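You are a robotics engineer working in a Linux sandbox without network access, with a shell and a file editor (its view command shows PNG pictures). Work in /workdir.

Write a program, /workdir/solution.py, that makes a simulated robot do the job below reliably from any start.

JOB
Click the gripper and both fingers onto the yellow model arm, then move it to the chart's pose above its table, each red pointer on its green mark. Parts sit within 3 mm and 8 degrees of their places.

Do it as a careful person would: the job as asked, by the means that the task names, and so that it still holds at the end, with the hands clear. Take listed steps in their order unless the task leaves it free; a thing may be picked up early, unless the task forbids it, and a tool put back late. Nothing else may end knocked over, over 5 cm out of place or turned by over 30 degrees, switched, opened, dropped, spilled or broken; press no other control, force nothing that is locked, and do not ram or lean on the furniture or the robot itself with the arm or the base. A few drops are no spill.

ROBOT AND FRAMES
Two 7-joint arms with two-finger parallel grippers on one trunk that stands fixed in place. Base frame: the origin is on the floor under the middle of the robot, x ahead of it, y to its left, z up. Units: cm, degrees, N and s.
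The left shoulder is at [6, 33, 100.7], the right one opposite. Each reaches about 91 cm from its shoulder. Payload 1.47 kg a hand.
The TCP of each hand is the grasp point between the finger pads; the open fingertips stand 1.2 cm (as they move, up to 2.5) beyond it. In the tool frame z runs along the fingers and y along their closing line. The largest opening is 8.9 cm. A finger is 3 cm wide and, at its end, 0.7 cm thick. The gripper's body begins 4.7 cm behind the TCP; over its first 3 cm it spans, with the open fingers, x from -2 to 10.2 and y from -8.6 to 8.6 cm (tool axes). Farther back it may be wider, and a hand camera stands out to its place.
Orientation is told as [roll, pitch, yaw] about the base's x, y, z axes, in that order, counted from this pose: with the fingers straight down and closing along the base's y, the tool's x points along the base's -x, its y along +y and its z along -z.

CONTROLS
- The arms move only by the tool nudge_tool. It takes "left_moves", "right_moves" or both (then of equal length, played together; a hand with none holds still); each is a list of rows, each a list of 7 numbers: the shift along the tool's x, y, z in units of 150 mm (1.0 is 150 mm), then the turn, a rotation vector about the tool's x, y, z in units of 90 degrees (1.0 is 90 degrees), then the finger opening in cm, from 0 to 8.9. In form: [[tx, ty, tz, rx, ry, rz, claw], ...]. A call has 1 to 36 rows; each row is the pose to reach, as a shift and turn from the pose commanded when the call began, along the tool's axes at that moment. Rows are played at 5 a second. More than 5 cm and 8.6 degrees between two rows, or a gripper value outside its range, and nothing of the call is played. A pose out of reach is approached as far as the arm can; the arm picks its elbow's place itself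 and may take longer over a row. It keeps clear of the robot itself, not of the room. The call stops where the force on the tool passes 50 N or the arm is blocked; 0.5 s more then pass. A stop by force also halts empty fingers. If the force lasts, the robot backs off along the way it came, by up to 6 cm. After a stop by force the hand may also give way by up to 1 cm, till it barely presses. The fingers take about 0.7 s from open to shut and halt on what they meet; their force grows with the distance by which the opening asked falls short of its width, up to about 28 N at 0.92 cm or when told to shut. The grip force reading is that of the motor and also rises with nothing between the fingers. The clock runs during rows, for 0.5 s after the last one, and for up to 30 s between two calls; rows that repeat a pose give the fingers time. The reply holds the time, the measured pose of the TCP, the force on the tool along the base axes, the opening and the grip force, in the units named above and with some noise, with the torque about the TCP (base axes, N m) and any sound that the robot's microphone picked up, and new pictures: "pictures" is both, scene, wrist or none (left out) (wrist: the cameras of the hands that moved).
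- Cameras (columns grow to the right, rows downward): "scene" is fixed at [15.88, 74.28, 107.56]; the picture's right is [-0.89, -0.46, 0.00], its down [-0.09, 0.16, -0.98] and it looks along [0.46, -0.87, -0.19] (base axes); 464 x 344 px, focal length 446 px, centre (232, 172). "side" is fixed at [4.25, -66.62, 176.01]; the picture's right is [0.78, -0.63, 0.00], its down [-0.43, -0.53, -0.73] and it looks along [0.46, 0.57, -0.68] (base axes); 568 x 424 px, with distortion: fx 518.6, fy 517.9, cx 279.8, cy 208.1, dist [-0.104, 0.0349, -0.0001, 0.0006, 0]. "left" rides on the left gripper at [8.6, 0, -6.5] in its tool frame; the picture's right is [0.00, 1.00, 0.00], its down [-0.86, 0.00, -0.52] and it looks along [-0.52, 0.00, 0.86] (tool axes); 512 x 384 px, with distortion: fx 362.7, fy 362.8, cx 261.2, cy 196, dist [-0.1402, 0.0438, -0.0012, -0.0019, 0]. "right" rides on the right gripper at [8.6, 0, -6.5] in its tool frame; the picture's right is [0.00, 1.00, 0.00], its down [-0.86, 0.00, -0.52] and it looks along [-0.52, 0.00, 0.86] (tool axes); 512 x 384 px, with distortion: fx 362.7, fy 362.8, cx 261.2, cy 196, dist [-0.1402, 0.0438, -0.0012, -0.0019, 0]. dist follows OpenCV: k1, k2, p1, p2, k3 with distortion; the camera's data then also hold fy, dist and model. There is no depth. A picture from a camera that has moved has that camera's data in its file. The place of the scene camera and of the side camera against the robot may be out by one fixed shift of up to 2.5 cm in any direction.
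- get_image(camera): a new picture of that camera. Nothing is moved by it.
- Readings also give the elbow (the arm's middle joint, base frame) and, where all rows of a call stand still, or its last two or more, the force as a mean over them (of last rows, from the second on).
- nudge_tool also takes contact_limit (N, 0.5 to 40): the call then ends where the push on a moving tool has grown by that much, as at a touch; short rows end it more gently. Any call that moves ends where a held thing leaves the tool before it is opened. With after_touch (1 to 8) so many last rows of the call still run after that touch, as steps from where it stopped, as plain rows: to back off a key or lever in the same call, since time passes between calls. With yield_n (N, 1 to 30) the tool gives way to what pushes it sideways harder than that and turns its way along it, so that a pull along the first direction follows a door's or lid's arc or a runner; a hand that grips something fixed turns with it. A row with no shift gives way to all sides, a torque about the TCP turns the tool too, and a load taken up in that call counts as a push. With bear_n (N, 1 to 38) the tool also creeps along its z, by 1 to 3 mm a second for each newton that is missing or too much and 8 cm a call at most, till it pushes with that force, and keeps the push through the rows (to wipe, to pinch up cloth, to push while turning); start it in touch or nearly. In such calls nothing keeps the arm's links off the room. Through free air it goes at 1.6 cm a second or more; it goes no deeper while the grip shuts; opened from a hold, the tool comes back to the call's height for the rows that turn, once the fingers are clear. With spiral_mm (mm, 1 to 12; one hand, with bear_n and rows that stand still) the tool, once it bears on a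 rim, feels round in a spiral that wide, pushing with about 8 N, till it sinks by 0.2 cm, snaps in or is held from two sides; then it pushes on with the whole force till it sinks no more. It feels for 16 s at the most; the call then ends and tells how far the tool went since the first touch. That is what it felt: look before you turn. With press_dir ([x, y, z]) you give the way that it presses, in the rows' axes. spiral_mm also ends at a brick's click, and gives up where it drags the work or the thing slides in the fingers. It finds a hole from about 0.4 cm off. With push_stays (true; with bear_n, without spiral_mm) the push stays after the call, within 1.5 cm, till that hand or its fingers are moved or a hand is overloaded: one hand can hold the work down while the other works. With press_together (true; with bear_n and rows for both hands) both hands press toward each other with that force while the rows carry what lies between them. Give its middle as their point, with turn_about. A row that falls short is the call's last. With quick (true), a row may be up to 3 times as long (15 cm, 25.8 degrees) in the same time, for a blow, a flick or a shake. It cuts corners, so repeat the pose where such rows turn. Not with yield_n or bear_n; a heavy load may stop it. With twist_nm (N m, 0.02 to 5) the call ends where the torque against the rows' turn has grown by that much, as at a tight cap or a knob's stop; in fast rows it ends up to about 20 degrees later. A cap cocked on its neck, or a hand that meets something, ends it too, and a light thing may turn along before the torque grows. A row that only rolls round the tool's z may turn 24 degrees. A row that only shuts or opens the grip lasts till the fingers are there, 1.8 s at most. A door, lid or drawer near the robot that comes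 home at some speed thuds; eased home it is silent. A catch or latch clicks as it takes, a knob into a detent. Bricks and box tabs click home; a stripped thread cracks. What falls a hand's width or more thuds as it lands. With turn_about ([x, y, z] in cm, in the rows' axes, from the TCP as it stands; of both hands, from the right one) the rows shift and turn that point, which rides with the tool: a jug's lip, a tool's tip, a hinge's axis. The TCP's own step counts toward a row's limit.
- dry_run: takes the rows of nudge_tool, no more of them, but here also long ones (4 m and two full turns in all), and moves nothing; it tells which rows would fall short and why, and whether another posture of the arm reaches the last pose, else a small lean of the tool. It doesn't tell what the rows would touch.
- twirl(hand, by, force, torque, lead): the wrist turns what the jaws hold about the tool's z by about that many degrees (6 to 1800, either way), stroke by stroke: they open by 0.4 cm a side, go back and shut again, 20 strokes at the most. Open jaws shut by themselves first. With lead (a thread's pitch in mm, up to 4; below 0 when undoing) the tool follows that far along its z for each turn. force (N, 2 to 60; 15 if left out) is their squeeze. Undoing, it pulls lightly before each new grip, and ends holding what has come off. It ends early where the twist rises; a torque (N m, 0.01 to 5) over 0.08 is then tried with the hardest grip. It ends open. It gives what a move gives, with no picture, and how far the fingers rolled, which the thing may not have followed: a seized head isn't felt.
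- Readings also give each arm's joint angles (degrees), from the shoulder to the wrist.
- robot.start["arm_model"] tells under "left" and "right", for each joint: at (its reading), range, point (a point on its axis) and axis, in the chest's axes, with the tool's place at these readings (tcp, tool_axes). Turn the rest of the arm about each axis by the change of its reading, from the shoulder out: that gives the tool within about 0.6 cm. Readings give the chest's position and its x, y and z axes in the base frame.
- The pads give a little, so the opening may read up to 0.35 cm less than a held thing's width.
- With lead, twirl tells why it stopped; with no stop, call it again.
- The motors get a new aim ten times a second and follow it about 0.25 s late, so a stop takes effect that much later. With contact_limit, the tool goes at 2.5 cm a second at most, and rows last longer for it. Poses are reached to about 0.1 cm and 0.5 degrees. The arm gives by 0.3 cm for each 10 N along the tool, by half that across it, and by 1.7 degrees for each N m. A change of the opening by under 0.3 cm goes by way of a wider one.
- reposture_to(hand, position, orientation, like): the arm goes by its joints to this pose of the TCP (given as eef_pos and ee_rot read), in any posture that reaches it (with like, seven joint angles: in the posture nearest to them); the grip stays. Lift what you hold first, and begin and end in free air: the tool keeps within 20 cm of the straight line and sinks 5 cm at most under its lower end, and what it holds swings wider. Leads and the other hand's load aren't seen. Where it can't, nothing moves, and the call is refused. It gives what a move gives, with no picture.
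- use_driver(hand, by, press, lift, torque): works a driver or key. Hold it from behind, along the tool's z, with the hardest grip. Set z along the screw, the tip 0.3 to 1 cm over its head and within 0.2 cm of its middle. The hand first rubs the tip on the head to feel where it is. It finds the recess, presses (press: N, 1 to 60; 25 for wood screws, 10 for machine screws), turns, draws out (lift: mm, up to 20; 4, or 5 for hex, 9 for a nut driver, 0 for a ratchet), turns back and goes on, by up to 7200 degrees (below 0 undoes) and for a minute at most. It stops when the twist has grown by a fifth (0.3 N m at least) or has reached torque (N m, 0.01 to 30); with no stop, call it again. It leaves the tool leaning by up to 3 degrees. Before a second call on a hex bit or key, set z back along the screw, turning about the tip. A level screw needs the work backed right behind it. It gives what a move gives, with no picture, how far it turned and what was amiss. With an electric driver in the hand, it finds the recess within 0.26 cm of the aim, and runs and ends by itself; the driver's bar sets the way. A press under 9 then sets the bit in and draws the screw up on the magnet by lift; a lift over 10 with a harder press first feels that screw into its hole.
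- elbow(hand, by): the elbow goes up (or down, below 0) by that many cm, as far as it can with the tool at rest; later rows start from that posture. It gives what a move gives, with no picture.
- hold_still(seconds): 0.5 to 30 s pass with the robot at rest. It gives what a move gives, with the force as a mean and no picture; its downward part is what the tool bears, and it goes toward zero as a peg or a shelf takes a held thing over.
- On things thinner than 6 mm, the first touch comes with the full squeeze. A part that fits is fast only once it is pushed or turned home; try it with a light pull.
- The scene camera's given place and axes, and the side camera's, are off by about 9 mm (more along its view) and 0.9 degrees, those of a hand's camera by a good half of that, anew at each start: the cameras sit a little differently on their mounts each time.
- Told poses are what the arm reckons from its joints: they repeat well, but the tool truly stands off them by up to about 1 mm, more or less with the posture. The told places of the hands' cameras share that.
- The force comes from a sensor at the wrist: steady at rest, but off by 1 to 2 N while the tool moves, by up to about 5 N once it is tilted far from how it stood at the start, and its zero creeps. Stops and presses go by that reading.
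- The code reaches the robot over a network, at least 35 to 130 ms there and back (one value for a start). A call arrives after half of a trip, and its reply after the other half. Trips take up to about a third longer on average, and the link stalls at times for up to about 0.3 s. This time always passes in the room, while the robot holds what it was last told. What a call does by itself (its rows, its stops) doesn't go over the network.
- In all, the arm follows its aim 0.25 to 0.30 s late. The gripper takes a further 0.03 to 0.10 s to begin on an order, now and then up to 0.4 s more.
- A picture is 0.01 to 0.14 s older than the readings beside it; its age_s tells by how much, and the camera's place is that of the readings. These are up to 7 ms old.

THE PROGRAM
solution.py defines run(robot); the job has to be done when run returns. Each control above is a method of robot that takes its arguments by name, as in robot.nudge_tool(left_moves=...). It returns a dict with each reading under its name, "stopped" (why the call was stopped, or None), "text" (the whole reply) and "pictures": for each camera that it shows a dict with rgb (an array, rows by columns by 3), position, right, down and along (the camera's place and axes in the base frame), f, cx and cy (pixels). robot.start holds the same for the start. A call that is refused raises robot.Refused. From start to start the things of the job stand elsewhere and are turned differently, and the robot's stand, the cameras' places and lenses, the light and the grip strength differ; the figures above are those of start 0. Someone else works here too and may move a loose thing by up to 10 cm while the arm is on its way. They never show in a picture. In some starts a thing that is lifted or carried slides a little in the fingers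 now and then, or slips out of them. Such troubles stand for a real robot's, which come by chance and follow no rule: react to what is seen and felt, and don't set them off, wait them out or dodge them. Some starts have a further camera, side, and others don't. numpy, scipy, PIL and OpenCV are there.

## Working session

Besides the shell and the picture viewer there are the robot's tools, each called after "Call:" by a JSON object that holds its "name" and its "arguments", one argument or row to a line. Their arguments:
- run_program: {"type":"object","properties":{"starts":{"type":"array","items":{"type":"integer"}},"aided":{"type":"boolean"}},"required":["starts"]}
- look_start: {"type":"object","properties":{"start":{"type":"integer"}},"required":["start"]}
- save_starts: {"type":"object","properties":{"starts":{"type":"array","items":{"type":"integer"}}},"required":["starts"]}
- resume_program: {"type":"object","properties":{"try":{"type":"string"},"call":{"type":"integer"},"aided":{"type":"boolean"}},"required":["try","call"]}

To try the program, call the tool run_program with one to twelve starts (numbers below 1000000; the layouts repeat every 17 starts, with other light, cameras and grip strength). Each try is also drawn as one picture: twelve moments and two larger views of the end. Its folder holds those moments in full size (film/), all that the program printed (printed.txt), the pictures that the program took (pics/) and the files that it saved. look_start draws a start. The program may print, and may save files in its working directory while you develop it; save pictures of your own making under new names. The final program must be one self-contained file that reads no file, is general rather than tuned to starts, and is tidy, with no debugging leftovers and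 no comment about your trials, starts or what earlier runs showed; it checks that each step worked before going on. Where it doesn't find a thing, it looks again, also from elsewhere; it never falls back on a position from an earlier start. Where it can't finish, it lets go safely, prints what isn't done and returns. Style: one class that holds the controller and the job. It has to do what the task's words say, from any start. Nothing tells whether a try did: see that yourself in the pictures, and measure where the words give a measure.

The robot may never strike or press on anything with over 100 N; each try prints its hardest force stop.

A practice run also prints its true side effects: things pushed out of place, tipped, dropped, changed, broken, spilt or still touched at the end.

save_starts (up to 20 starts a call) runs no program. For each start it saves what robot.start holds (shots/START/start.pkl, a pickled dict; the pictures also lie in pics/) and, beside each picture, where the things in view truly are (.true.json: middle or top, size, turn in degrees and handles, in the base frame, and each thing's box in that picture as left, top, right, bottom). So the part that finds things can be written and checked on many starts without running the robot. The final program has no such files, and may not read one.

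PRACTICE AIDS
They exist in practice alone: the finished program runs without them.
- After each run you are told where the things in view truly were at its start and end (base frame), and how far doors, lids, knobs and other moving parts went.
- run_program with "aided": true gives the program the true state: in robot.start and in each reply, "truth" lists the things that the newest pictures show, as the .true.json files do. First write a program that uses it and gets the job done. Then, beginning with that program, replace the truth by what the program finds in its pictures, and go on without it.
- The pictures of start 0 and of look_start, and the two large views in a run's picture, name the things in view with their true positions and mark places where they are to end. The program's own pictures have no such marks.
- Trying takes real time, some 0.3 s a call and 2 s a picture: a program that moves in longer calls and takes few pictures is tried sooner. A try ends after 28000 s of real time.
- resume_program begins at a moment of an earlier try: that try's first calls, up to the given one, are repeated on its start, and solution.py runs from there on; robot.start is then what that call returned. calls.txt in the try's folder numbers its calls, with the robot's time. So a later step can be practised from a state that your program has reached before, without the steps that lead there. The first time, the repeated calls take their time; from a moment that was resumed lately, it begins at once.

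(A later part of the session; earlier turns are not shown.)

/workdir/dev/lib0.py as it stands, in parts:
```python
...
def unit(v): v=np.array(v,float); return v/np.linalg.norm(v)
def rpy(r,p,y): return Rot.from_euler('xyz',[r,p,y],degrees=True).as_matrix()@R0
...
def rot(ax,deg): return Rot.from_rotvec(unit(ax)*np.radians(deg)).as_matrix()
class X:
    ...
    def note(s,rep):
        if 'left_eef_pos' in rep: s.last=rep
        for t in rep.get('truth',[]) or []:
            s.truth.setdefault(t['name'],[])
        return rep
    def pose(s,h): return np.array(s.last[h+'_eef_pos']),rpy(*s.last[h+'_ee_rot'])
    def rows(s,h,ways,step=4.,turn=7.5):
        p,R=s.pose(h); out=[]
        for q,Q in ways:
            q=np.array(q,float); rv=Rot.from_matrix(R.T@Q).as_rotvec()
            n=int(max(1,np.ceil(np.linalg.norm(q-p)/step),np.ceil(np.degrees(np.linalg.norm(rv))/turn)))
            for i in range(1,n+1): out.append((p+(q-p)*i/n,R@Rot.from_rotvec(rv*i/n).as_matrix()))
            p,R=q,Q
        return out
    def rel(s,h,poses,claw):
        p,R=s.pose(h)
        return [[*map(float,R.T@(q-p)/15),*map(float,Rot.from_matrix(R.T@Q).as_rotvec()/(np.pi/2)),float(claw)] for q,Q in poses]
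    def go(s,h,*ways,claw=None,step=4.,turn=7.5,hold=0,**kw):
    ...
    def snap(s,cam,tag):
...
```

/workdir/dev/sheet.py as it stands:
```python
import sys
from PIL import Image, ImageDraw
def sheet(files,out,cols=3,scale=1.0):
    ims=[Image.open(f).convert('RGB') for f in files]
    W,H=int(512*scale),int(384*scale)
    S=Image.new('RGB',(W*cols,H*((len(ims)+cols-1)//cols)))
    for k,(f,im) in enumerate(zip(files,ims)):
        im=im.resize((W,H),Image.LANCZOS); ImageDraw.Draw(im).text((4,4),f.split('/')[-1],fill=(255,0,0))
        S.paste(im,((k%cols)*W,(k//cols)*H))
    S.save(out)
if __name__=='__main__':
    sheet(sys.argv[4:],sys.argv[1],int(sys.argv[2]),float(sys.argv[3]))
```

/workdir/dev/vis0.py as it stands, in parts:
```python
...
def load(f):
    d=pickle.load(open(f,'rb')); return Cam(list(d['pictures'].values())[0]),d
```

View /workdir/tmp/a.png

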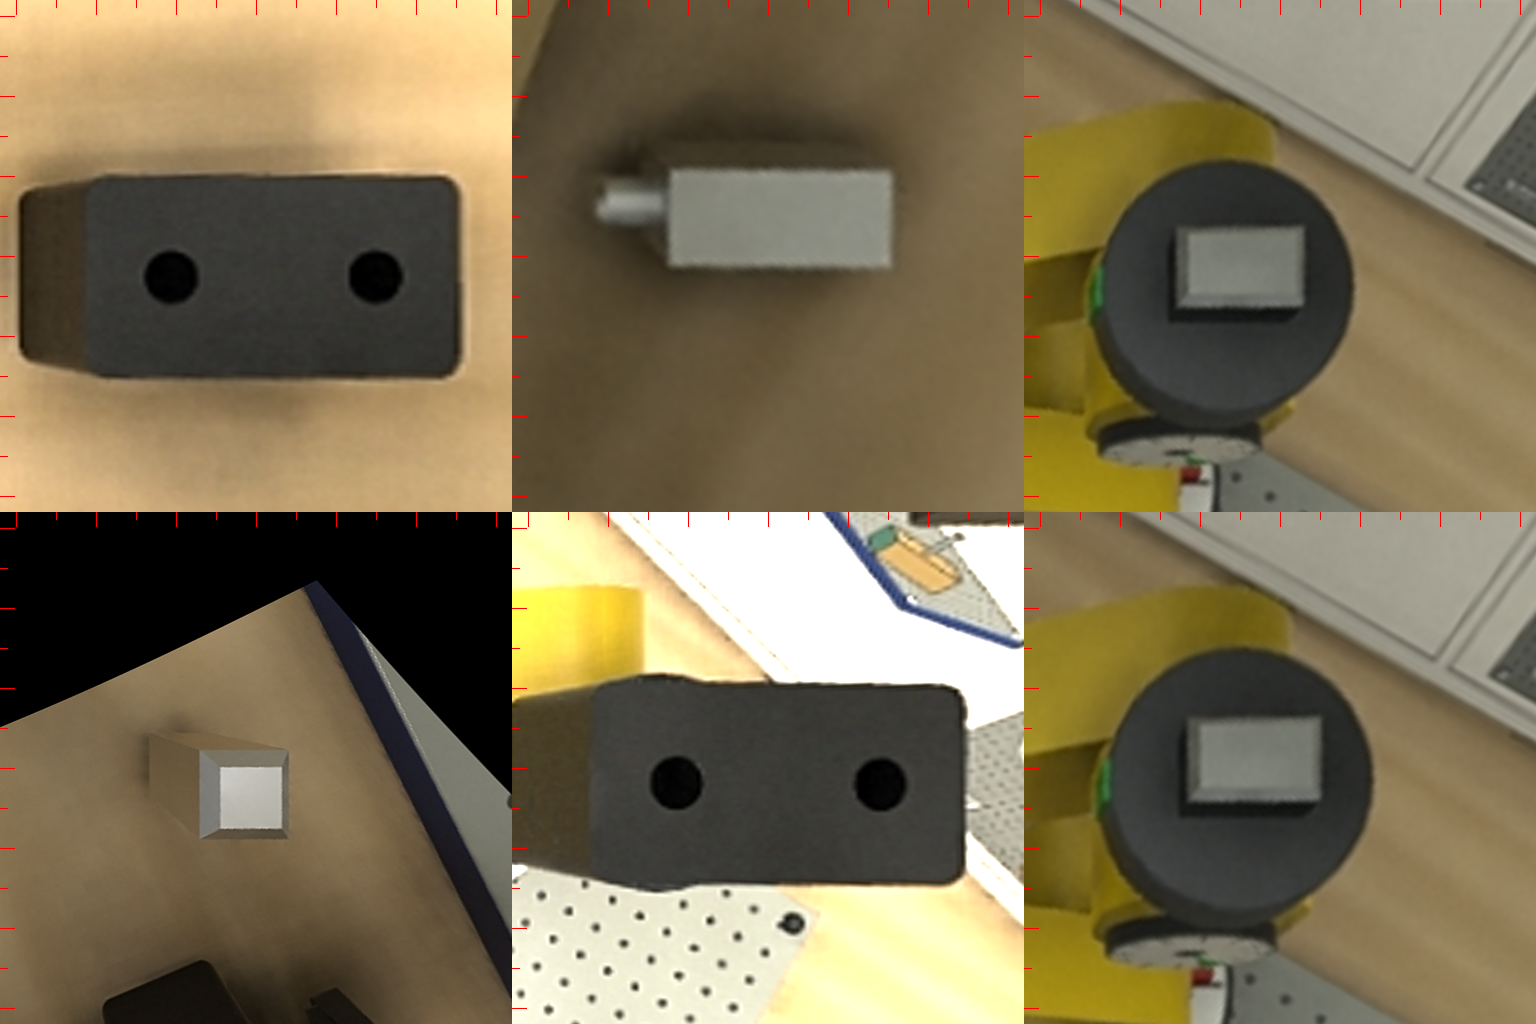

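```bash
cd /workdir/dev && cat >> lib0.py <<'E'
    # commanded-pose version
    def cgo(s,h,*ways,claw=None,step=4.,turn=7.5,hold=1,quiet=False,**kw):
        if not hasattr(s,'cmd'): s.cmd={}
        if claw is not None: s.claw[h]=claw
        meas=s.pose
        cur=s.cmd.get(h) or s.pose(h)
        s.pose=lambda hh: cur
        ps=s.rows(h,ways,step,turn); ps+=[ps[-1]]*hold
        while ps:
            n=min(len(ps),36)
            rep=s.note(s.r.nudge_tool(**{h+'_moves':s.rel(h,ps[:n],s.claw[h])},**kw)); cur=ps[n-1]; ps=ps[n:]
            if rep['stopped']: print('STOP',rep['stopped']); cur=None; break
        s.pose=meas; s.cmd[h]=cur
        p,R=s.pose(h); e=p-ways[-1][0]; a=np.degrees(Rot.from_matrix(R.T@ways[-1][1]).magnitude())
        extra=[l for l in rep['text'].split('\n') if not l.startswith(('left_','right_','chest','t:'))]
        if not quiet: print(h[0],p,s.last[h+'_ee_rot'],'err',e.round(2),'%.1f'%a,'F',s.last[h+'_contact_force'],'T',s.last[h+'_ft_torque'],'w',s.last[h+'_width'],extra)
        return rep
def tr(rep,name):
    return [[v for k,v in t.items() if k in('centre','yaw','tilt','now')] for t in rep.get('truth',[]) if t['name']==name]
def joints(rep):
    d={t['name'].split()[-1]:t['now'] for t in rep.get('truth',[]) if 'now' in t}
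    return [d.get(k) for k in('turret','boom','forearm','wrist','flange')]
E
cat > e3.py <<'E'
def run(robot):
    x=X(robot); x.go=x.cgo
    P=np.array([56.4,5.2,0]); A=unit([0.866,0.5,0]); F=unit([0.5,-0.866,0]); Z=np.array([0,0,1.])
    H='right'; fl=P-A
    R=rpy(0,0,-60)
    x.go(H,([45,5,108],R))
    f=np.array([38,9.2,74]); Rg=rpy(0,0,-117)
    x.go(H,(f+[0,0,25],Rg),(f+[0,0,9],Rg),claw=3.0); x.snap(H,'f_pre')
    x.go(H,(f+[0,0,4.4],Rg),step=1.5); x.snap(H,'f_around')
    x.go(H,(f+[0,0,4.4],Rg),claw=0,hold=3); r=x.snap(H,'f_held'); print(tr(r,'model finger'))
    x.go(H,(f+[0,0,34],Rg));  r=x.snap(H,'f_up'); print(tr(r,'model finger'))
    hole=fl+1.3*F+Z*101.4
    x.go(H,(hole+Z*6.5,R)); r=x.snap(H,'f_above'); print(tr(r,'model finger'),hole)
    for off in (0.25,0.18,0.12):
        o=A*off
        x.go(H,(hole+o+Z*4.9,R),hold=2); print('OFF',off,tr(x.snap(H,'o'),'model finger'))
        r=x.go(H,(hole+o+Z*3.9,R),step=0.1,contact_limit=3)
        print(tr(r,'model finger'),joints(r))
        if not r['stopped']: break
    r=x.go(H,(hole+Z*3.3,R),step=0.1,contact_limit=15); print(tr(r,'model finger'),joints(r))
    r=x.snap(H,'f_in');print(tr(r,'model finger'),joints(r))
    p,_=x.pose(H)
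    x.go(H,(p+Z*0.3,R),step=0.1,hold=3)
    x.go(H,(p,R),step=0.1,hold=3)
    x.go(H,(p,R),claw=3,hold=3)
    x.go(H,(hole+Z*8,R)); r=x.snap(H,'f_after');print(tr(r,'model finger'),joints(r))
    # second finger
    x.go(H,([45,-8,108],R))
    f=np.array([56,-2.5,75]); Rg=rpy(0,0,153-180-90)
    Rg=rpy(0,0,-27)@rot([0,1,0],0)
    print(x.last['right_joint angles'])
E
cat lib0.py e3.py > ../solution.py
```

```text
(no output)
```

Call:
{"name": "resume_program", "arguments": {
  "try": "005_start6",
  "call": 33,
  "aided": true
}}

```text
start 6: the program ran to its end; ended at 88 s after 28 calls; force stops 0; side effects: none; picture: runs/006_start6/film.png
truly, at the start (base frame, cm): model gripper middle [35.5, 2.7, 75.2], turned -94.0 degrees; model finger middle [38.0, 9.2, 75.9], turned -27.0 degrees; model finger middle [56.0, -2.5, 76.9], turned 153.0 degrees; model arm flange middle [55.5, 4.7, 98.5], turned to 0.0 degrees (shut -30.0, open 150.0); model arm wrist middle [55.5, 4.7, 96.2], turned to -60.0 degrees (shut -90.0, open 120.0); model forearm middle [54.1, 10.6, 92.2], turned to 120.0 degrees (shut 0.0, open 120.0); model arm boom middle [53.1, 8.9, 86.3], turned to -60.0 degrees (shut -60.0, open 60.0); model arm turret middle [56.8, 5.4, 81.9], turned to 30.0 degrees (shut -120.0, open 120.0); parts block middle [47.7, 20.0, 74.9], turned -90.0 degrees; red hose plug middle [36.4, 40.3, 74.7], turned -7.0 degrees
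truly, at the end (base frame, cm): model gripper middle [55.6, 4.7, 100.2], turned -60.0 degrees; model finger middle [56.2, 3.6, 102.5], turned 30.0 degrees; model finger middle [56.0, -2.5, 76.9], turned 153.0 degrees; model arm flange middle [55.5, 4.7, 98.5], turned to -0.1 degrees (shut -30.0, open 150.0); model arm wrist middle [55.5, 4.7, 96.2], turned to -59.7 degrees (shut -90.0, open 120.0); model forearm middle [54.1, 10.6, 92.2], turned to 120.0 degrees (shut 0.0, open 120.0); model arm boom middle [53.1, 8.9, 86.3], turned to -59.9 degrees (shut -60.0, open 60.0); model arm turret middle [56.8, 5.4, 81.9], turned to 30.0 degrees (shut -120.0, open 120.0); red hose plug middle [36.4, 40.3, 74.7], turned -7.0 degrees; blue hose plug middle [40.0, 51.8, 74.7], turned -7.0 degrees; yellow hose plug middle [43.6, 47.8, 74.7], turned -7.0 degrees; black hose plug middle [47.2, 41.3, 74.7], turned -7.0 degrees; model arm chart middle [75.8, -20.8, 87.3], turned -104.0 degrees; parts block middle [47.7, 20.0, 74.9], turned -90.0 degrees; green hose plug middle [50.8, 50.8, 74.7], turned -7.0 degrees
truly, parts that move: model arm flange turns from -30 (shut) to 150 (open) degrees: 0 at the start, -0.4 to 0.1 on the way, -0.1 at the end; model arm wrist turns from -90 (shut) to 120 (open) degrees: -60 at the start, -60 to -59.5 on the way, -59.7 at the end; model forearm turns from 0 (shut) to 120 (open) degrees: 120 at the start, 120 to 120 on the way, 120 at the end; model arm boom turns from -60 (shut) to 60 (open) degrees: -60 at the start, -60 to -59.9 on the way, -59.9 at the end; model arm turret turns from -120 (shut) to 120 (open) degrees: 30 at the start, 30 to 30 on the way, 30 at the end
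 the tool got"]
[[[56.4, 3.6, 103.3], 30.0, 0], [[56.0, -2.5, 76.9], 153.0, 0]] [30.0, -60.0, 120.0, -59.9, -0.2]
r [ 56.34   3.65 106.26] [0.0, -0.1, -60.0] err [ 0.05  0.02 -0.04] 0.1 F [-0.2, -0.4, 0.1] T [0.06, -0.03, 0.0] w 1.21 ["right joints allow a turn about the tool's z of: [280.0, -90.0]"]
OFF 0.12 [[[56.4, 3.6, 103.7], 30.0, 0], [[56.0, -2.5, 76.9], 153.0, 0]]
STOP stopped in row 8 (right hand): the force on the tool changed by as much as was asked; the commanded pose now lies on the row's line, as far along as the tool got
r [ 56.29   3.7  105.87] [0.0, -0.1, -60.0] err [0.   0.07 0.57] 0.1 F [0.2, -0.3, 0.7] T [0.05, 0.01, -0.01] w 1.21 ["right joints allow a turn about the tool's z of: [280.0, -90.0]", "stopped in row 8 (right hand): the force on the tool changed by as much as was asked; the commanded pose now lies on the row's line, as far along as the tool got"]
[[[56.3, 3.6, 103.3], 30.0, 0], [[56.0, -2.5, 76.9], 153.0, 0]] [30.0, -60.0, 120.0, -59.9, -0.1]
r [ 56.18   3.58 105.05] [0.2, 0.1, -59.9] err [-0.    0.01  0.35] 0.2 F [0.6, 1.4, 5.1] T [0.13, 0.08, -0.03] w 1.21 ["right joints allow a turn about the tool's z of: [280.0, -90.0]", 'heard: snap']
[[[56.2, 3.5, 102.5], 30.0, 1], [[56.0, -2.5, 76.9], 153.0, 0]] [30.0, -59.9, 120.0, -59.5, -0.0]
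[[[56.2, 3.5, 102.5], 30.0, 1], [[56.0, -2.5, 76.9], 153.0, 0]] [30.0, -59.9, 120.0, -59.5, 0.0]
r [ 56.19   3.52 105.32] [-0.1, 0.3, -60.0] err [ 0.01 -0.06 -0.03] 0.3 F [-0.1, -0.3, -0.4] T [0.05, -0.02, -0.01] w 1.21 ["right joints allow a turn about the tool's z of: [280.0, -90.0]", 'heard: pop']
r [ 56.18   3.56 105.14] [-0.1, 0.3, -60.0] err [ 0.   -0.02  0.09] 0.3 F [-0.1, -0.4, 1.9] T [0.06, -0.03, 0.0] w 1.21 ["right joints allow a turn about the tool's z of: [280.0, -90.0]"]
r [ 56.2    3.55 105.04] [-0.1, 0.3, -60.0] err [ 0.02 -0.03 -0.01] 0.3 F [-0.2, -0.1, 0.1] T [0.01, -0.02, 0.0] w 2.99 ["right joints allow a turn about the tool's z of: [280.0, -90.0]", 'heard: snap']
r [ 56.25   3.51 109.37] [0.0, 0.3, -60.0] err [ 0.07 -0.06 -0.03] 0.3 F [0.0, -0.3, -0.4] T [0.06, -0.01, 0.0] w 2.99 ["right joints allow a turn about the tool's z of: [270.0, -90.0]"]
[[[56.2, 3.6, 102.5], 30.0, 0], [[56.0, -2.5, 76.9], 153.0, 0]] [30.0, -59.9, 120.0, -59.7, -0.1]
r [ 44.96  -8.03 107.94] [0.0, 0.3, -60.0] err [-0.04 -0.03 -0.06] 0.3 F [-0.3, -0.1, 0.1] T [0.01, -0.06, 0.0] w 2.99 ["right joints allow a turn about the tool's z of: [260.0, -90.0]"]
[49.6, -3.3, -16.5, 102.0, -0.6, 81.1, -86.8]
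```

```bash
cd /workdir/runs/006_start6; sed 's/"right joints allow[^"]*"//' printed.txt | head -26 | cut -c1-250; python3 /workdir/dev/sheet.py /workdir/tmp/a.png 3 1 v0[0-5]*.png v08*.png v09*.png
```

```text
r [ 44.95   5.12 108.05] [0.0, -0.1, -59.9] err [-0.05  0.12  0.05] 0.1 F [0.0, -0.4, -0.2] T [0.06, 0.0, 0.0] w 5.04 []
r [38.01  9.23 83.05] [0.0, -0.1, -117.0] err [0.01 0.03 0.05] 0.1 F [0.2, -0.3, -0.2] T [0.04, 0.04, 0.0] w 3.04 []
r [38.01  9.26 78.42] [0.0, -0.1, -117.0] err [0.01 0.06 0.02] 0.1 F [-0.1, -0.1, 0.4] T [0.02, -0.02, 0.0] w 3.04 []
r [38.02  9.26 78.45] [0.0, -0.1, -117.0] err [0.02 0.06 0.05] 0.1 F [0.2, -0.5, 0.3] T [0.07, 0.01, 0.01] w 1.21 []
[[[38.0, 9.2, 75.9], -27.0, 1], [[56.0, -2.5, 76.9], 153.0, 0]]
r [ 38.02   9.27 108.08] [0.0, -0.1, -117.0] err [0.02 0.07 0.08] 0.1 F [-0.2, -0.1, -0.1] T [0.01, -0.03, -0.01] w 1.21 []
[[[38.0, 9.2, 105.5], -27.0, 1], [[56.0, -2.5, 76.9], 153.0, 0]]
r [ 56.24   3.64 107.91] [-0.1, -0.1, -60.4] err [0.06 0.07 0.01] 0.4 F [-0.1, -0.2, -0.1] T [0.03, -0.02, 0.0] w 1.21 []
[[[56.3, 3.6, 105.4], 30.0, 1], [[56.0, -2.5, 76.9], 153.0, 0]] [ 56.18399525   3.57416423 101.4       ]
r [ 56.43   3.76 106.38] [0.0, -0.1, -60.0] err [0.03 0.06 0.08] 0.1 F [0.0, -0.5, -0.1] T [0.08, 0.0, -0.01] w 1.21 []
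OFF 0.25 [[[56.5, 3.7, 103.8], 30.0, 1], [[56.0, -2.5, 76.9], 153.0, 0]]
STOP stopped in row 8 (right hand): the force on the tool changed by as much as was asked; the commanded pose now lies on the row's line, as far along as the tool got
r [ 56.4    3.78 105.85] [0.0, -0.1, -60.0] err [-0.    0.08  0.55] 0.1 F [0.1, -0.2, 0.2] T [0.04, -0.01, 0.0] w 1.21 [, "stopped in row 8 (right hand): the force on the tool changed by as much as was asked; the commanded pose now lies on the row's 
[[[56.4, 3.7, 103.3], 30.0, 0], [[56.0, -2.5, 76.9], 153.0, 0]] [30.0, -60.0, 120.0, -60.0, -0.3]
r [ 56.34   3.69 106.28] [0.0, -0.1, -60.0] err [ 0.    0.03 -0.02] 0.1 F [0.0, -0.4, -0.1] T [0.06, 0.0, 0.0] w 1.21 []
OFF 0.18 [[[56.4, 3.6, 103.7], 30.0, 0], [[56.0, -2.5, 76.9], 153.0, 0]]
STOP stopped in row 7 (right hand): the force on the tool changed by as much as was asked; the commanded pose now lies on the row's line, as far along as the tool got
r [ 56.34   3.63 105.88] [0.0, -0.1, -60.0] err [ 0.   -0.03  0.58] 0.1 F [-0.2, -0.7, 0.6] T [0.08, -0.01, 0.01] w 1.21 [, "stopped in row 7 (right hand): the force on the tool changed by as much as was asked; the commanded pose now lies on the row'
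[[[56.4, 3.6, 103.3], 30.0, 0], [[56.0, -2.5, 76.9], 153.0, 0]] [30.0, -60.0, 120.0, -59.9, -0.2]
r [ 56.34   3.65 106.26] [0.0, -0.1, -60.0] err [ 0.05  0.02 -0.04] 0.1 F [-0.2, -0.4, 0.1] T [0.06, -0.03, 0.0] w 1.21 []
OFF 0.12 [[[56.4, 3.6, 103.7], 30.0, 0], [[56.0, -2.5, 76.9], 153.0, 0]]
STOP stopped in row 8 (right hand): the force on the tool changed by as much as was asked; the commanded pose now lies on the row's line, as far along as the tool got
r [ 56.29   3.7  105.87] [0.0, -0.1, -60.0] err [0.   0.07 0.57] 0.1 F [0.2, -0.3, 0.7] T [0.05, 0.01, -0.01] w 1.21 [, "stopped in row 8 (right hand): the force on the tool changed by as much as was asked; the commanded pose now lies on the row's li
[[[56.3, 3.6, 103.3], 30.0, 0], [[56.0, -2.5, 76.9], 153.0, 0]] [30.0, -60.0, 120.0, -59.9, -0.1]
r [ 56.18   3.58 105.05] [0.2, 0.1, -59.9] err [-0.    0.01  0.35] 0.2 F [0.6, 1.4, 5.1] T [0.13, 0.08, -0.03] w 1.21 [, 'heard: snap']
[[[56.2, 3.5, 102.5], 30.0, 1], [[56.0, -2.5, 76.9], 153.0, 0]] [30.0, -59.9, 120.0, -59.5, -0.0]
```

View /workdir/tmp/a.png

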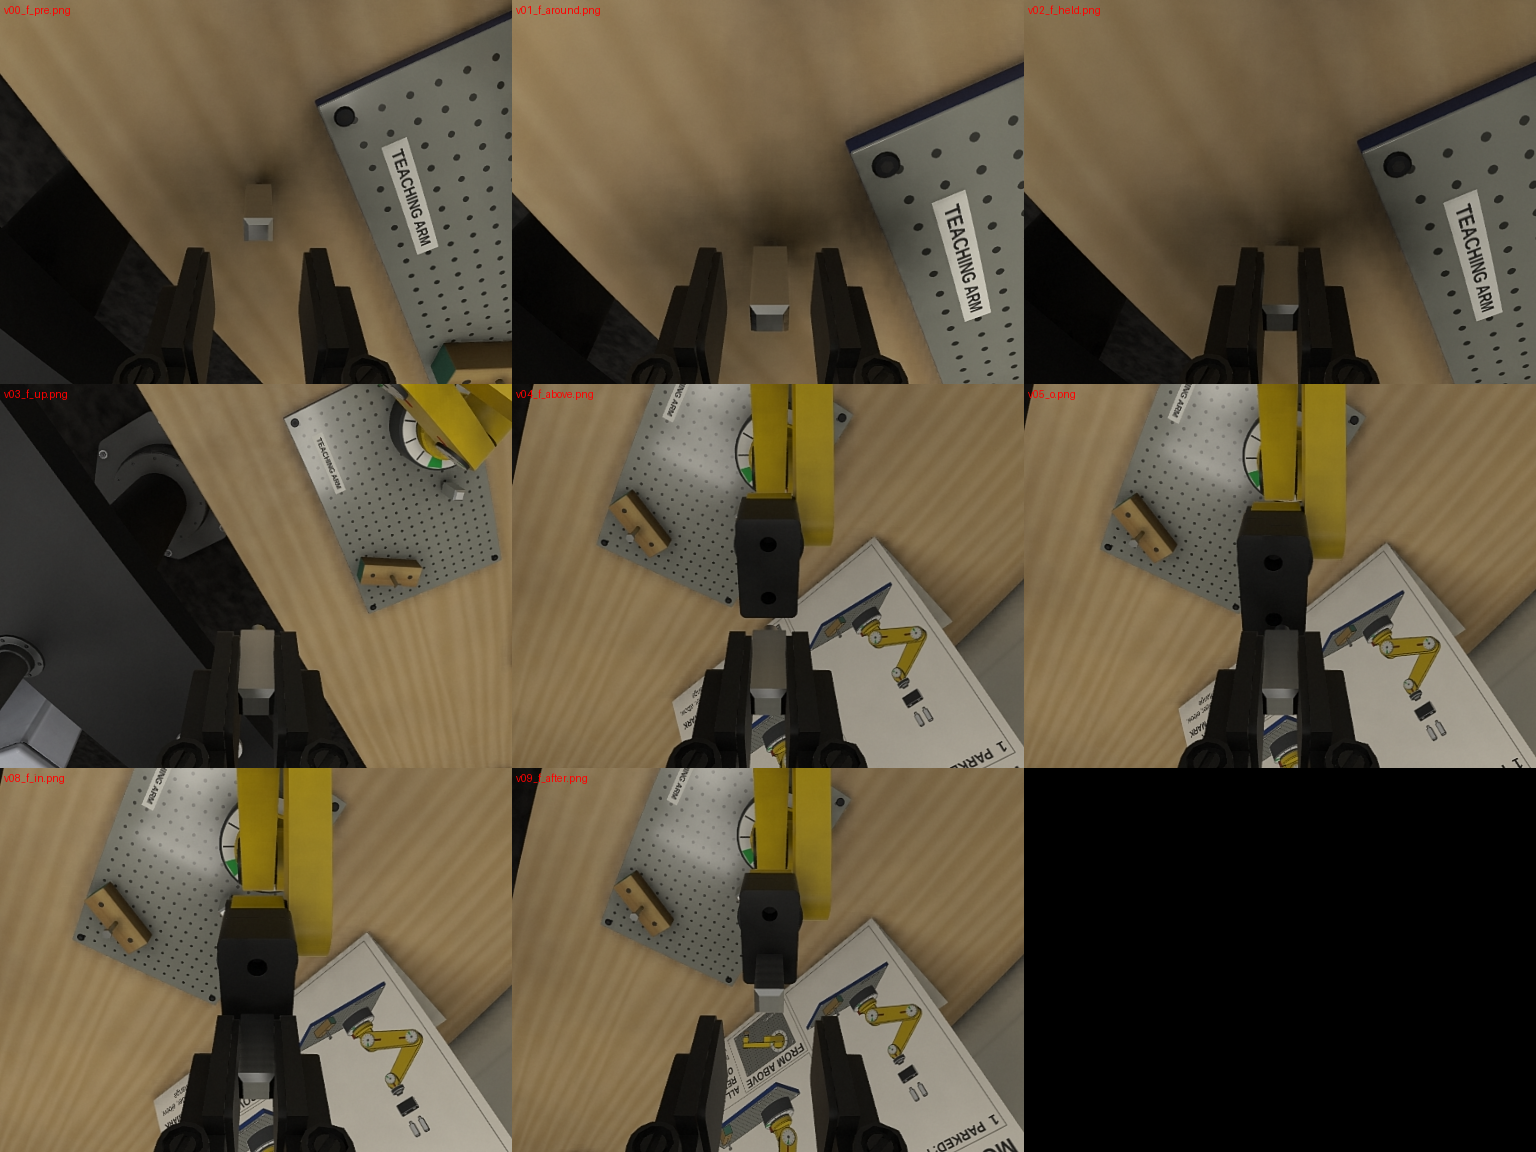

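```bash
cd /workdir/dev && tail -2 ../runs/006_start6/calls.txt && cat > e4.py <<'E'
def model(P,q):
    t,b,e,w,f=q
    Rt=rot([0,0,1],t); S=P+[0,0,83.5]
    Rb=Rt@rot([1,0,0],b); E=S+Rb@[0,0,12]
    Re=Rb@rot([1,0,0],e); W=E+Re@[0,0,12]
    Rw=Re@rot([1,0,0],w); Fl=W+Rw@[-1,0,3.4]
    return dict(boom=(S,Rb),fore=(E,Re),wrist=(W,Rw),flange=(Fl,Rw@rot([0,0,1],f)))
def run(robot):
    x=X(robot); x.go=x.cgo
    P=np.array([56.4,5.2,0]); A=unit([0.866,0.5,0]); F=unit([0.5,-0.866,0]); Z=np.array([0,0,1.])
    H='right'; fl=P-A
    R=rpy(0,0,-60)
    f=np.array([56,-2.5,75]); Rg=rpy(0,0,-27+90)
    Rg=rpy(0,0,-27-90)
    # tilt the hand away from the model about the closing line
    Rg=rpy(0,0,-27)
    x.go(H,([52,-12,100],rpy(0,0,-117)))
    Rg=rpy(0,0,-117)@rot([0,1,0],-25); R=rpy(0,0,-60)@rot([0,1,0],-25)
    print('tool z',Rg[:,2])
    g=f+Z*2.7-Rg[:,2]*1.7
    x.go(H,(g-Rg[:,2]*8,Rg),claw=2.6); x.snap(H,'pre')
    r=x.go(H,(g,Rg),step=1,contact_limit=5)
    if r['stopped']: return
    x.go(H,(g,Rg),claw=0,hold=3); r=x.snap(H,'held'); print(tr(r,'model finger'))
    x.go(H,(g-Rg[:,2]*8,Rg),([50,-15,108],Rg))
    hole=fl-1.3*F+Z*101.4
    t=hole+Z*2.7-R[:,2]*1.7
    x.go(H,([48,-5,112],R),(t+Z*5,R))
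    x.go(H,(t+Z*0.5,R),hold=2); r=x.snap(H,'above'); c=tr(r,'model finger'); print(c,hole)
    r=x.go(H,(t-Z*1.2,R),step=0.1,contact_limit=12); print(tr(r,'model finger'),joints(r))
    p,_=x.pose(H)
    x.go(H,(p,R),claw=2.6,hold=3)
    x.go(H,(t+Z*4,R)); r=x.snap(H,'after');print(tr(r,'model finger'),joints(r))
E
cat lib0.py e4.py > ../solution.py
```

```text
60 85.8 s get_image
61 87.9 s nudge_tool
```

Call:
{"name": "resume_program", "arguments": {
  "try": "006_start6",
  "call": 61,
  "aided": true
}}

```text
start 6: the program ran to its end; ended at 93 s after 4 calls; force stops 1, the hardest at 50 N; side effects: ma wrist is still touched; picture: runs/007_start6/film.png
truly, at the start (base frame, cm): model gripper middle [35.5, 2.7, 75.2], turned -94.0 degrees; model finger middle [38.0, 9.2, 75.9], turned -27.0 degrees; model finger middle [56.0, -2.5, 76.9], turned 153.0 degrees; model arm flange middle [55.5, 4.7, 98.5], turned to 0.0 degrees (shut -30.0, open 150.0); model arm wrist middle [55.5, 4.7, 96.2], turned to -60.0 degrees (shut -90.0, open 120.0); model forearm middle [54.1, 10.6, 92.2], turned to 120.0 degrees (shut 0.0, open 120.0); model arm boom middle [53.1, 8.9, 86.3], turned to -60.0 degrees (shut -60.0, open 60.0); model arm turret middle [56.8, 5.4, 81.9], turned to 30.0 degrees (shut -120.0, open 120.0); parts block middle [47.7, 20.0, 74.9], turned -90.0 degrees; red hose plug middle [36.4, 40.3, 74.7], turned -7.0 degrees
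truly, at the end (base frame, cm): model gripper middle [54.9, 5.9, 100.1], turned -1.0 degrees; model finger middle [55.9, 6.5, 102.5], turned 87.0 degrees; model finger middle [56.0, -2.5, 76.9], turned 153.0 degrees; model arm wrist middle [55.4, 5.0, 96.3], turned to -75.2 degrees (shut -90.0, open 120.0); model arm flange middle [55.1, 5.5, 98.5], turned to 60.6 degrees (shut -30.0, open 150.0); model arm turret middle [56.8, 5.4, 81.9], turned to 27.3 degrees (shut -120.0, open 120.0); model arm boom middle [53.3, 9.0, 86.3], turned to -60.0 degrees (shut -60.0, open 60.0); model forearm middle [54.4, 10.7, 92.2], turned to 119.5 degrees (shut 0.0, open 120.0); model arm chart middle [75.8, -20.8, 87.3], turned -104.0 degrees; parts block middle [47.7, 20.0, 74.9], turned -90.0 degrees; red hose plug middle [36.4, 40.3, 74.7], turned -7.0 degrees; blue hose plug middle [40.0, 51.8, 74.7], turned -7.0 degrees; yellow hose plug middle [43.6, 47.8, 74.7], turned -7.0 degrees; black hose plug middle [47.2, 41.3, 74.7], turned -7.0 degrees; green hose plug middle [50.8, 50.8, 74.7], turned -7.0 degrees
truly, parts that move: model arm flange turns from -30 (shut) to 150 (open) degrees: 0 at the start, -0.3 to 60.8 on the way, 60.6 at the end; model arm wrist turns from -90 (shut) to 120 (open) degrees: -60 at the start, -75.2 to -59.5 on the way, -75.2 at the end; model forearm turns from 0 (shut) to 120 (open) degrees: 120 at the start, 119.5 to 120 on the way, 119.5 at the end; model arm boom turns from -60 (shut) to 60 (open) degrees: -60 at the start, -60 to -59.9 on the way, -60 at the end; model arm turret turns from -120 (shut) to 120 (open) degrees: 30 at the start, 27.3 to 30 on the way, 27.3 at the end
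r [ 52.01 -11.94 100.04] [-0.1, -0.1, -117.3] err [0.01 0.06 0.04] 0.3 F [-0.3, -0.5, 0.4] T [0.08, -0.04, -0.02] w 2.99 ["right joints allow a turn about the tool's z of: [210.0, -130.0]"]
tool z [-0.19186468 -0.37655563 -0.90630779]
STOP stopped in row 5 (right hand): the force on the tool passed its limit at 50 N (the readings are from after the stop); the commanded pose is now the measured one
r [56.61 -2.87 91.04] [0.3, -17.1, -117.3] err [-1.25 -4.02  4.55] 7.9 F [-0.4, -0.3, -0.6] T [0.0, -0.07, 0.02] w 2.6 ['right hand out of reach, approached as far as the arm can: row 5 (row 5: the arm is stretched; short by 0.3 cm and 0.0 degrees)', "right joints allow a turn about the tool's z of: [230.0, -150.0]", 'heard: click, click', 'stops so far: 1, the hardest at 50 N', 'stopped in row 5 (right hand): the force on the tool passed its limit at 50 N (the readings are from after the stop); the commanded pose is now the measured one']
STOP stopped in row 2 (right hand): the force on the tool changed by as much as was asked; the commanded pose now lies on the row's line, as far along as the tool got
r [56.63 -2.99 90.6 ] [0.2, -17.6, -117.3] err [ 0.3  -1.13 11.36] 7.4 F [-0.5, -2.3, 0.2] T [0.17, -0.04, 0.04] w 2.6 ["right joints allow a turn about the tool's z of: [230.0, -150.0]", 'stops so far: 1, the hardest at 50 N', "stopped in row 2 (right hand): the force on the tool changed by as much as was asked; the commanded pose now lies on the row's line, as far along as the tool got"]
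```

```bash
cd /workdir/dev && cat > e5.py <<'E'
def run(robot):
    x=X(robot); x.go=x.cgo
    log=[]
    def go(h,p,R,**k):
        c=x.cmd.get(h) if hasattr(x,'cmd') else None
        c=c or x.pose(h); q0=x.last[h+'_joint angles']
        try: r=x.go(h,(np.array(p,float),R),quiet=True,**k)
        except robot.Refused as e: print('refused',e); x.cmd[h]=None; x.__dict__.pop('pose',None); return
        log.append((h,c,(np.array(p,float),R),q0,r[h+'_joint angles'],r[h+'_elbow'],r['t']))
        ex=[l for l in r['text'].split('\n') if not l.startswith(('left_','right_','chest','t:'))]
        print(h[0],p,r[h+'_joint angles'],r[h+'_elbow'],round(float(np.linalg.norm(x.pose(h)[0]-p)),2),ex)
    go('left',[25,50,115],rpy(0,0,0))
    H='right'
    go(H,[35,-20,112],rpy(0,0,0)); go(H,[35,-20,112],rpy(0,0,0),hold=20)
    go(H,[35,-20,112],rpy(0,0,-90)); go(H,[35,-20,112],rpy(0,0,-90),hold=20)
    go(H,[35,-20,112],rpy(0,0,-180)); go(H,[35,-20,112],rpy(0,0,-270)); go(H,[35,-20,112],rpy(0,0,-180))
    go(H,[45,-20,110],rpy(0,45,-180)); go(H,[45,-20,100],rpy(0,89,-180)); go(H,[45,-20,100],rpy(0,89,-180),hold=20)
    go(H,[45,-20,100],rot([1,0,0],90)@rpy(0,89,-180)); go(H,[45,-20,100],rot([1,0,0],-90)@rpy(0,89,-180)@rot([0,0,1],10));
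    go(H,[45,-20,100],rpy(0,89,-180)); go(H,[45,-20,110],rpy(0,0,-180)); go(H,[45,-20,110],rpy(0,0,-60))
    go(H,[45,-20,85],rpy(0,0,-60)); go(H,[55,-30,85],rpy(0,-30,0)); go(H,[50,-25,110],rpy(0,-40,0)); go(H,[45,0,112],rpy(0,-40,30))
    go(H,[35,-20,112],rpy(0,0,-60))
    for like in ([20,-10,0,110,0,85,-80],[90,-40,-50,110,-30,90,-80],[-160,10,180,110,0,85,-80]):
        try:
            r=x.note(robot.reposture_to(hand=H,position=[35,-20,112],orientation=[0,0,-60],like=like)); x.cmd[H]=None
            print(r['text'])
        except robot.Refused as e: print(e)
        go(H,[40,-15,110],rpy(0,0,-60)); go(H,[35,-20,112],rpy(0,0,-60))
    r=x.note(robot.elbow(hand=H,by=10)); print(r['text'])
    pickle.dump(log,open('log.pkl','wb'))
E
cat lib0.py e5.py > ../solution.py
```

```text
(no output)
```

Call:
{"name": "run_program", "arguments": {
  "starts": [8]
}}

```text
start 8: the program ran to its end; ended at 85 s after 31 calls; force stops 0; side effects: none; picture: runs/008_start8/film.png
truly, at the start (base frame, cm): model gripper middle [48.1, -24.6, 75.2], turned 83.0 degrees; model finger middle [56.1, 3.4, 76.9], turned 36.0 degrees; model finger middle [60.2, 7.4, 76.9], turned 8.0 degrees; model forearm middle [64.1, 15.6, 92.2], turned to 120.0 degrees (shut 0.0, open 120.0); model arm flange middle [65.5, 9.7, 98.5], turned to 0.0 degrees (shut -30.0, open 150.0); model arm wrist middle [65.5, 9.7, 96.2], turned to -60.0 degrees (shut -90.0, open 120.0); model arm boom middle [63.1, 13.9, 86.3], turned to -60.0 degrees (shut -60.0, open 60.0); parts block middle [57.7, 25.0, 74.9], turned -90.0 degrees; model arm turret middle [66.8, 10.4, 81.9], turned to 30.0 degrees (shut -120.0, open 120.0); red hose plug middle [46.4, 45.3, 74.7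], turned -7.0 degrees; black hose plug middle [57.2, 46.3, 74.7], turned -7.0 degrees
truly, at the end (base frame, cm): model gripper middle [48.1, -24.6, 75.2], turned 83.0 degrees; model finger middle [56.1, 3.4, 76.9], turned 36.0 degrees; model finger middle [60.2, 7.4, 76.9], turned 8.0 degrees; model arm flange middle [65.5, 9.7, 98.5], turned to 0.0 degrees (shut -30.0, open 150.0)
truly, parts that move: model forearm turns from 0 (shut) to 120 (open) degrees: 120 at the start, 120 to 120 on the way, 120 at the end; model arm flange turns from -30 (shut) to 150 (open) degrees: 0 at the start, 0 to 0 on the way, 0 at the end; model arm wrist turns from -90 (shut) to 120 (open) degrees: -60 at the start, -60 to -60 on the way, -60 at the end; model arm boom turns from -60 (shut) to 60 (open) degrees: -60 at the start, -60 to -60 on the way, -60 at the end; model arm turret turns from -120 (shut) to 120 (open) degrees: 30 at the start, 30 to 30 on the way, 30 at the end
]
left_elbow: [-6.5, 56.2, 114.6]
right_eef_pos: [35.0, -20.0, 112.01]
right_ee_rot: [0.0, 0.1, -59.9]
right_contact_force: [-0.1, 0.5, 0.2]
right_ft_torque: [-0.08, -0.02, 0.0]
right_width: 8.89
right_finger_force: 0.0
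right_joint angles: [81.1, -41.2, -35.6, 118.2, -22.6, 96.7, -70.1]
right_elbow: [6.5, -49.41, 125.61]
chest position: [-0.01, 0.0, 100.7]
chest axes: [[1.0, 0.0001, 0.0], [-0.0001, 1.0, 0.0], [0.0, 0.0, 1.0]]
r [40, -15, 110] [86.4, -27.7, -44.4, 112.4, -19.2, 88.3, -73.6] [9.0, -43.5, 128.41] 0.06 ["right joints allow a turn about the tool's z of: [260.0, -150.0]"]
r [35, -20, 112] [80.7, -41.2, -35.2, 118.4, -22.7, 96.6, -69.7] [6.41, -49.39, 125.59] 0.07 ["right joints allow a turn about the tool's z of: [350.0, -160.0]"]
t: 82.0
left_eef_pos: [25.01, 49.99, 114.98]
left_ee_rot: [0.0, 0.0, -0.1]
left_contact_force: [0.0, -0.3, 0.4]
left_ft_torque: [0.02, -0.01, 0.0]
left_width: 8.89
left_finger_force: 0.0
left_joint angles: [55.6, -70.7, -31.7, 115.1, -37.8, 125.9, -160.4]
left_elbow: [-6.5, 56.2, 114.6]
right_eef_pos: [35.0, -20.05, 111.97]
right_ee_rot: [-0.1, 0.2, -60.3]
right_contact_force: [-0.2, 0.5, -0.1]
right_ft_torque: [-0.07, -0.04, 0.0]
right_width: 8.89
right_finger_force: 0.1
right_joint angles: [-142.0, 30.4, 170.2, 119.4, -4.7, 90.7, -90.2]
right_elbow: [-1.6, -40.09, 128.6]
chest position: [-0.01, 0.0, 100.7]
chest axes: [[1.0, 0.0, 0.0], [0.0, 1.0, 0.0], [0.0, 0.0, 1.0]]
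r [40, -15, 110] [-127.5, 19.2, 160.2, 113.1, -6.7, 85.0, -86.2] [4.41, -37.98, 130.0] 0.06 ["right joints allow a turn about the tool's z of: [260.0, -150.0]"]
r [35, -20, 112] [-121.2, 33.8, 156.8, 119.3, -12.9, 92.1, -81.7] [1.4, -44.6, 127.68] 0.04 ["right joints allow a turn about the tool's z of: [260.0, -160.0]"]
t: 85.5
left_eef_pos: [25.01, 49.99, 114.98]
left_ee_rot: [0.0, 0.0, 0.0]
left_contact_force: [-0.3, -0.6, 0.0]
left_ft_torque: [0.08, -0.03, -0.01]
left_width: 8.89
left_finger_force: 0.1
left_joint angles: [55.6, -70.7, -31.7, 115.1, -37.8, 125.9, -160.4]
left_elbow: [-6.5, 56.2, 114.6]
right_eef_pos: [35.01, -19.91, 112.01]
right_ee_rot: [0.1, -0.2, -59.6]
right_contact_force: [0.0, 0.5, -0.1]
right_ft_torque: [-0.08, 0.0, 0.0]
right_width: 8.89
right_finger_force: 0.1
right_joint angles: [-131.7, 31.6, 163.6, 119.3, -8.8, 91.2, -86.3]
right_elbow: [-0.3, -42.29, 128.28]
right hand out of reach, approached as far as the arm can: row 1
chest position: [-0.01, 0.0, 100.7]
chest axes: [[1.0, 0.0, 0.0], [0.0, 1.0, 0.0], [0.0, 0.0, 1.0]]
```

```bash
cd /workdir/runs/008_start8; grep -E '^(r |l |right_joint|refused|right hand|[A-Z])' printed.txt | sed "s/right joints allow a turn about the tool's z of//" | cut -c1-260
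```

```text
l [25, 50, 115] [55.6, -70.8, -31.7, 115.1, -37.7, 125.9, -160.4] [-6.5, 56.2, 114.6] 0.04 ["left joints allow a turn about the tool's z of: [50.0, -360.0]"]
r [35, -20, 112] [55.4, -33.1, -21.2, 119.3, -11.4, 91.8, -142.9] [0.77, -43.92, 127.89] 0.07 [": [360.0, -100.0]"]
r [35, -20, 112] [55.4, -33.0, -21.2, 119.3, -11.4, 91.8, -142.9] [0.81, -43.78, 127.89] 0.04 [": [360.0, -100.0]"]
r [35, -20, 112] [33.4, -30.1, -6.4, 119.5, -3.3, 90.5, -62.1] [-2.19, -39.1, 128.71] 0.04 [": [320.0, -190.0]"]
r [35, -20, 112] [33.5, -30.1, -6.5, 119.5, -3.3, 90.5, -62.2] [-2.19, -39.1, 128.71] 0.05 [": [320.0, -190.0]"]
r [35, -20, 112] [14.5, -30.1, 6.6, 119.5, 3.5, 90.5, 20.2] [-4.0, -35.0, 128.7] 0.08 [": [230.0, -280.0]"]
r [35, -20, 112] [-6.9, -32.9, 21.0, 119.2, 11.3, 91.8, 101.4] [-5.51, -29.71, 128.02] 0.05 [": [140.0, -360.0]"]
r [35, -20, 112] [13.9, -30.2, 7.2, 119.5, 3.5, 90.5, 20.4] [-4.09, -34.8, 128.61] 0.06 [": [230.0, -280.0]"]
r [45, -20, 110] [6.8, -44.0, 14.8, 150.2, -9.8, 30.5, 28.2] [-10.71, -33.59, 125.3] 0.05 [": [200.0, -240.0]"]
r [45, -20, 100] [46.9, -32.1, -13.8, 171.7, -139.1, 61.4, 149.6] [-0.8, -42.1, 128.18] 0.05 [": [80.0, -360.0]"]
r [45, -20, 100] [46.9, -32.1, -13.8, 171.7, -139.0, 61.4, 149.5] [-0.8, -42.1, 128.18] 0.02 [": [80.0, -360.0]"]
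r [45, -20, 100] [91.7, -83.2, -85.8, 177.4, -175.2, 88.1, 175.2] [12.11, -61.92, 104.6] 0.14 ['right hand out of reach, approached as far as the arm can: row 11 (row 11: joint 5, 7 at its end (1 is at the shoulder); short by 0.1 cm and 4.0 degrees)', ": [0.0,
r [45, -20, 100] [71.5, -39.1, -39.7, 173.4, -142.2, 73.7, 46.9] [4.3, -48.6, 126.0] 0.14 [": [170.0, -240.0]"]
r [45, -20, 100] [83.5, -53.1, -57.9, 175.0, -150.2, 79.7, 113.1] [8.0, -55.1, 120.51] 0.11 [": [90.0, -320.0]"]
r [45, -20, 110] [121.5, -38.3, -66.0, 99.5, -41.1, 106.4, 55.1] [18.7, -44.5, 125.0] 1.93 [": [140.0, -250.0]"]
r [45, -20, 110] [137.3, -60.2, -58.0, 96.8, -57.6, 124.1, -51.3] [26.71, -45.97, 117.71] 1.93 [": [260.0, -130.0]"]
r [45, -20, 85] [121.0, -83.3, -76.0, 129.9, -79.2, 107.2, -48.0] [25.3, -55.2, 105.39] 3.0 [": [230.0, -120.0]"]
r [55, -30, 85] [98.8, -86.4, -78.8, 140.6, -109.8, 88.0, -123.4] [15.52, -61.01, 103.61] 3.67 [": [310.0, -50.0]"]
r [50, -25, 110] [112.6, -70.5, -46.1, 130.8, -87.3, 102.8, -117.0] [19.7, -55.9, 113.91] 2.23 [": [290.0, -50.0]"]
r [45, 0, 112] [145.3, -61.0, -60.7, 118.4, -84.6, 90.0, -121.6] [28.72, -43.11, 117.1] 4.51 [": [300.0, -50.0]"]
r [35, -20, 112] [122.1, -51.8, -47.9, 109.1, -40.6, 118.2, -46.4] [20.4, -48.61, 121.61] 2.36 [": [250.0, -160.0]"]
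right_joint angles: [23.7, -29.7, 0.4, 119.5, 0.0, 90.4, -95.9]
r [40, -15, 110] [24.7, -17.9, 2.5, 113.3, 1.1, 84.5, -92.9] [2.29, -34.49, 130.21] 0.1 [": [330.0, -90.0]"]
r [35, -20, 112] [23.8, -30.1, 0.1, 119.6, 0.4, 90.3, -96.0] [-3.31, -37.1, 128.71] 0.08 [": [350.0, -160.0]"]
right_joint angles: [81.1, -41.2, -35.6, 118.2, -22.6, 96.7, -70.1]
r [40, -15, 110] [86.4, -27.7, -44.4, 112.4, -19.2, 88.3, -73.6] [9.0, -43.5, 128.41] 0.06 [": [260.0, -150.0]"]
r [35, -20, 112] [80.7, -41.2, -35.2, 118.4, -22.7, 96.6, -69.7] [6.41, -49.39, 125.59] 0.07 [": [350.0, -160.0]"]
right_joint angles: [-142.0, 30.4, 170.2, 119.4, -4.7, 90.7, -90.2]
r [40, -15, 110] [-127.5, 19.2, 160.2, 113.1, -6.7, 85.0, -86.2] [4.41, -37.98, 130.0] 0.06 [": [260.0, -150.0]"]
r [35, -20, 112] [-121.2, 33.8, 156.8, 119.3, -12.9, 92.1, -81.7] [1.4, -44.6, 127.68] 0.04 [": [260.0, -160.0]"]
right_joint angles: [-131.7, 31.6, 163.6, 119.3, -8.8, 91.2, -86.3]
right hand out of reach, approached as far as the arm can: row 1
```

```bash
cd /workdir/dev && cat > t_ik.py <<'E'
import numpy as np,pickle
from scipy.spatial.transform import Rotation as Rot
st=pickle.load(open('/workdir/shots/8/start.pkl','rb')); log=pickle.load(open('/workdir/runs/008_start8/log.pkl','rb'))
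def fk(m,q):
    R=np.eye(3);t=np.array(st['chest position']);ax=[];pt=[]
    for a,p,d in zip(m['axis'],m['point'],q-np.radians(m['at'])):
        a=np.array(a)/np.linalg.norm(a);p=np.array(p)
        ax.append(R@a);pt.append(R@p+t)
        Q=Rot.from_rotvec(a*d).as_matrix(); t=t+R@(p-Q@p); R=R@Q
    P=R@m['tcp']+t; T=R@np.array(m['tool_axes']).T
    ax=np.array(ax);pt=np.array(pt)
    return P,T,np.vstack([np.cross(ax,P-pt).T,ax.T])
for h,(p0,R0),(p1,R1),q0,q1,el,t in log:
    m=st['arm_model'][h]; q=np.radians(q0)
    P,T,_=fk(m,q); e0=np.linalg.norm(P-p0)
    rv=Rot.from_matrix(R0.T@R1).as_rotvec()
    for s in np.linspace(0,1,40)[1:]:
        for it in range(3):
            P,T,J=fk(m,q); e=np.r_[p0+(p1-p0)*s-P,Rot.from_matrix(R0@Rot.from_rotvec(rv*s).as_matrix()@T.T).as_rotvec()]
            q=q+np.linalg.pinv(J)@e
    print(h[0],round(e0,2),(np.degrees(q)-q1).round(0),(np.array(q1)-q0).round(0))
E
python3 t_ik.py
```

```text
l 0.03 [-31.  17.   1.   3.  12. -16. -23.] [ 17. -51. -17.  -5. -33.  47.  -5.]
r 0.06 [ 0.  0. -0. -0. -0.  0.  0.] [ -3. -10.  -1.   3.  -3.   6.  -3.]
r 0.05 [ 0.  0. -0. -0.  0.  0. -0.] [0. 0. 0. 0. 0. 0. 0.]
r 0.05 [ 1. -0. -1. -0. -0. -0.  0.] [-22.   3.  15.   0.   8.  -1.  81.]
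r 0.04 [-0.  0.  0. -0.  0. -0. -0.] [ 0.  0. -0.  0.  0.  0. -0.]
r 0.05 [-1. -0.  1. -0.  0.  0. -0.] [-19.   0.  13.   0.   7.   0.  82.]
r 0.05 [ 0.  0. -0. -0. -0.  0.  0.] [-21.  -3.  14.  -0.   8.   1.  81.]
r 0.03 [ 0.  0. -0. -0. -0. -0. -0.] [ 21.   3. -14.   0.  -8.  -1. -81.]
r 0.04 [ 0.  0. -0. -0. -0.  0. -0.] [ -7. -14.   8.  31. -13. -60.   8.]
r 0.03 [-100.  -42.  110.    5.  156. -113.  -79.] [  40.   12.  -29.   22. -129.   31.  121.]
r 0.04 [-0.  0. -0. -0. -0. -0. -0.] [ 0.  0.  0.  0.  0.  0. -0.]
r 0.07 [-30.  47.  54.  -4.  31. -20.  58.] [ 45. -51. -72.   6. -36.  27.  26.]
r 0.17 [ 7. -4. -9.  1. -3.  4.  7.] [ -20.   44.   46.   -4.   33.  -14. -128.]
r 0.17 [ 2. -2. -3.  0. -2.  1. 10.] [ 12. -14. -18.   2.  -8.   6.  66.]
r 0.08 [ -8. -12.   7.   5.  -1.  -4.   1.] [ 38.  15.  -8. -76. 109.  27. -58.]
r 1.9 [-7. -9.  7.  6.  0. -4. -0.] [  16.  -22.    8.   -3.  -16.   18. -106.]
r 1.93 [-2. -7.  1.  2. -1. -6. -1.] [-16. -23. -18.  33. -22. -17.   3.]
r 3.01 [-1. -6. -4.  0. -2. -7.  2.] [-22.  -3.  -3.  11. -31. -19. -75.]
r 3.65 [-7. -9.  1.  4.  1. -7.  1.] [ 14.  16.  33. -10.  22.  15.   6.]
r 2.22 [-6. -8.  8.  4. -2. -3.  2.] [ 33.  10. -15. -12.   3. -13.  -5.]
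r 4.51 [ -8. -10.   5.   6.   0.  -5.  -1.] [-23.   9.  13.  -9.  44.  28.  75.]
r 0.05 [-0.  0.  0. -0. -0.  0. -0.] [ 1. 12.  2. -6.  1. -6.  3.]
r 0.03 [ 0.  0.  0. -0. -0.  0.  0.] [ -1. -12.  -2.   6.  -1.   6.  -3.]
r 0.06 [ 1. -1. -1. -0. -0.  0.  0.] [ 5. 14. -9. -6.  3. -8. -4.]
r 0.08 [-0.  0.  0. -0.  0. -0. -1.] [ -6. -14.   9.   6.  -4.   8.   4.]
r 0.03 [-13.  -1.  10.   0.   4.  -0.  -3.] [ 14. -11. -10.  -6.  -2.  -6.   4.]
r 0.07 [-8. -2.  5. -0.  3. -1. -4.] [ 6. 15. -3.  6. -6.  7.  4.]
```

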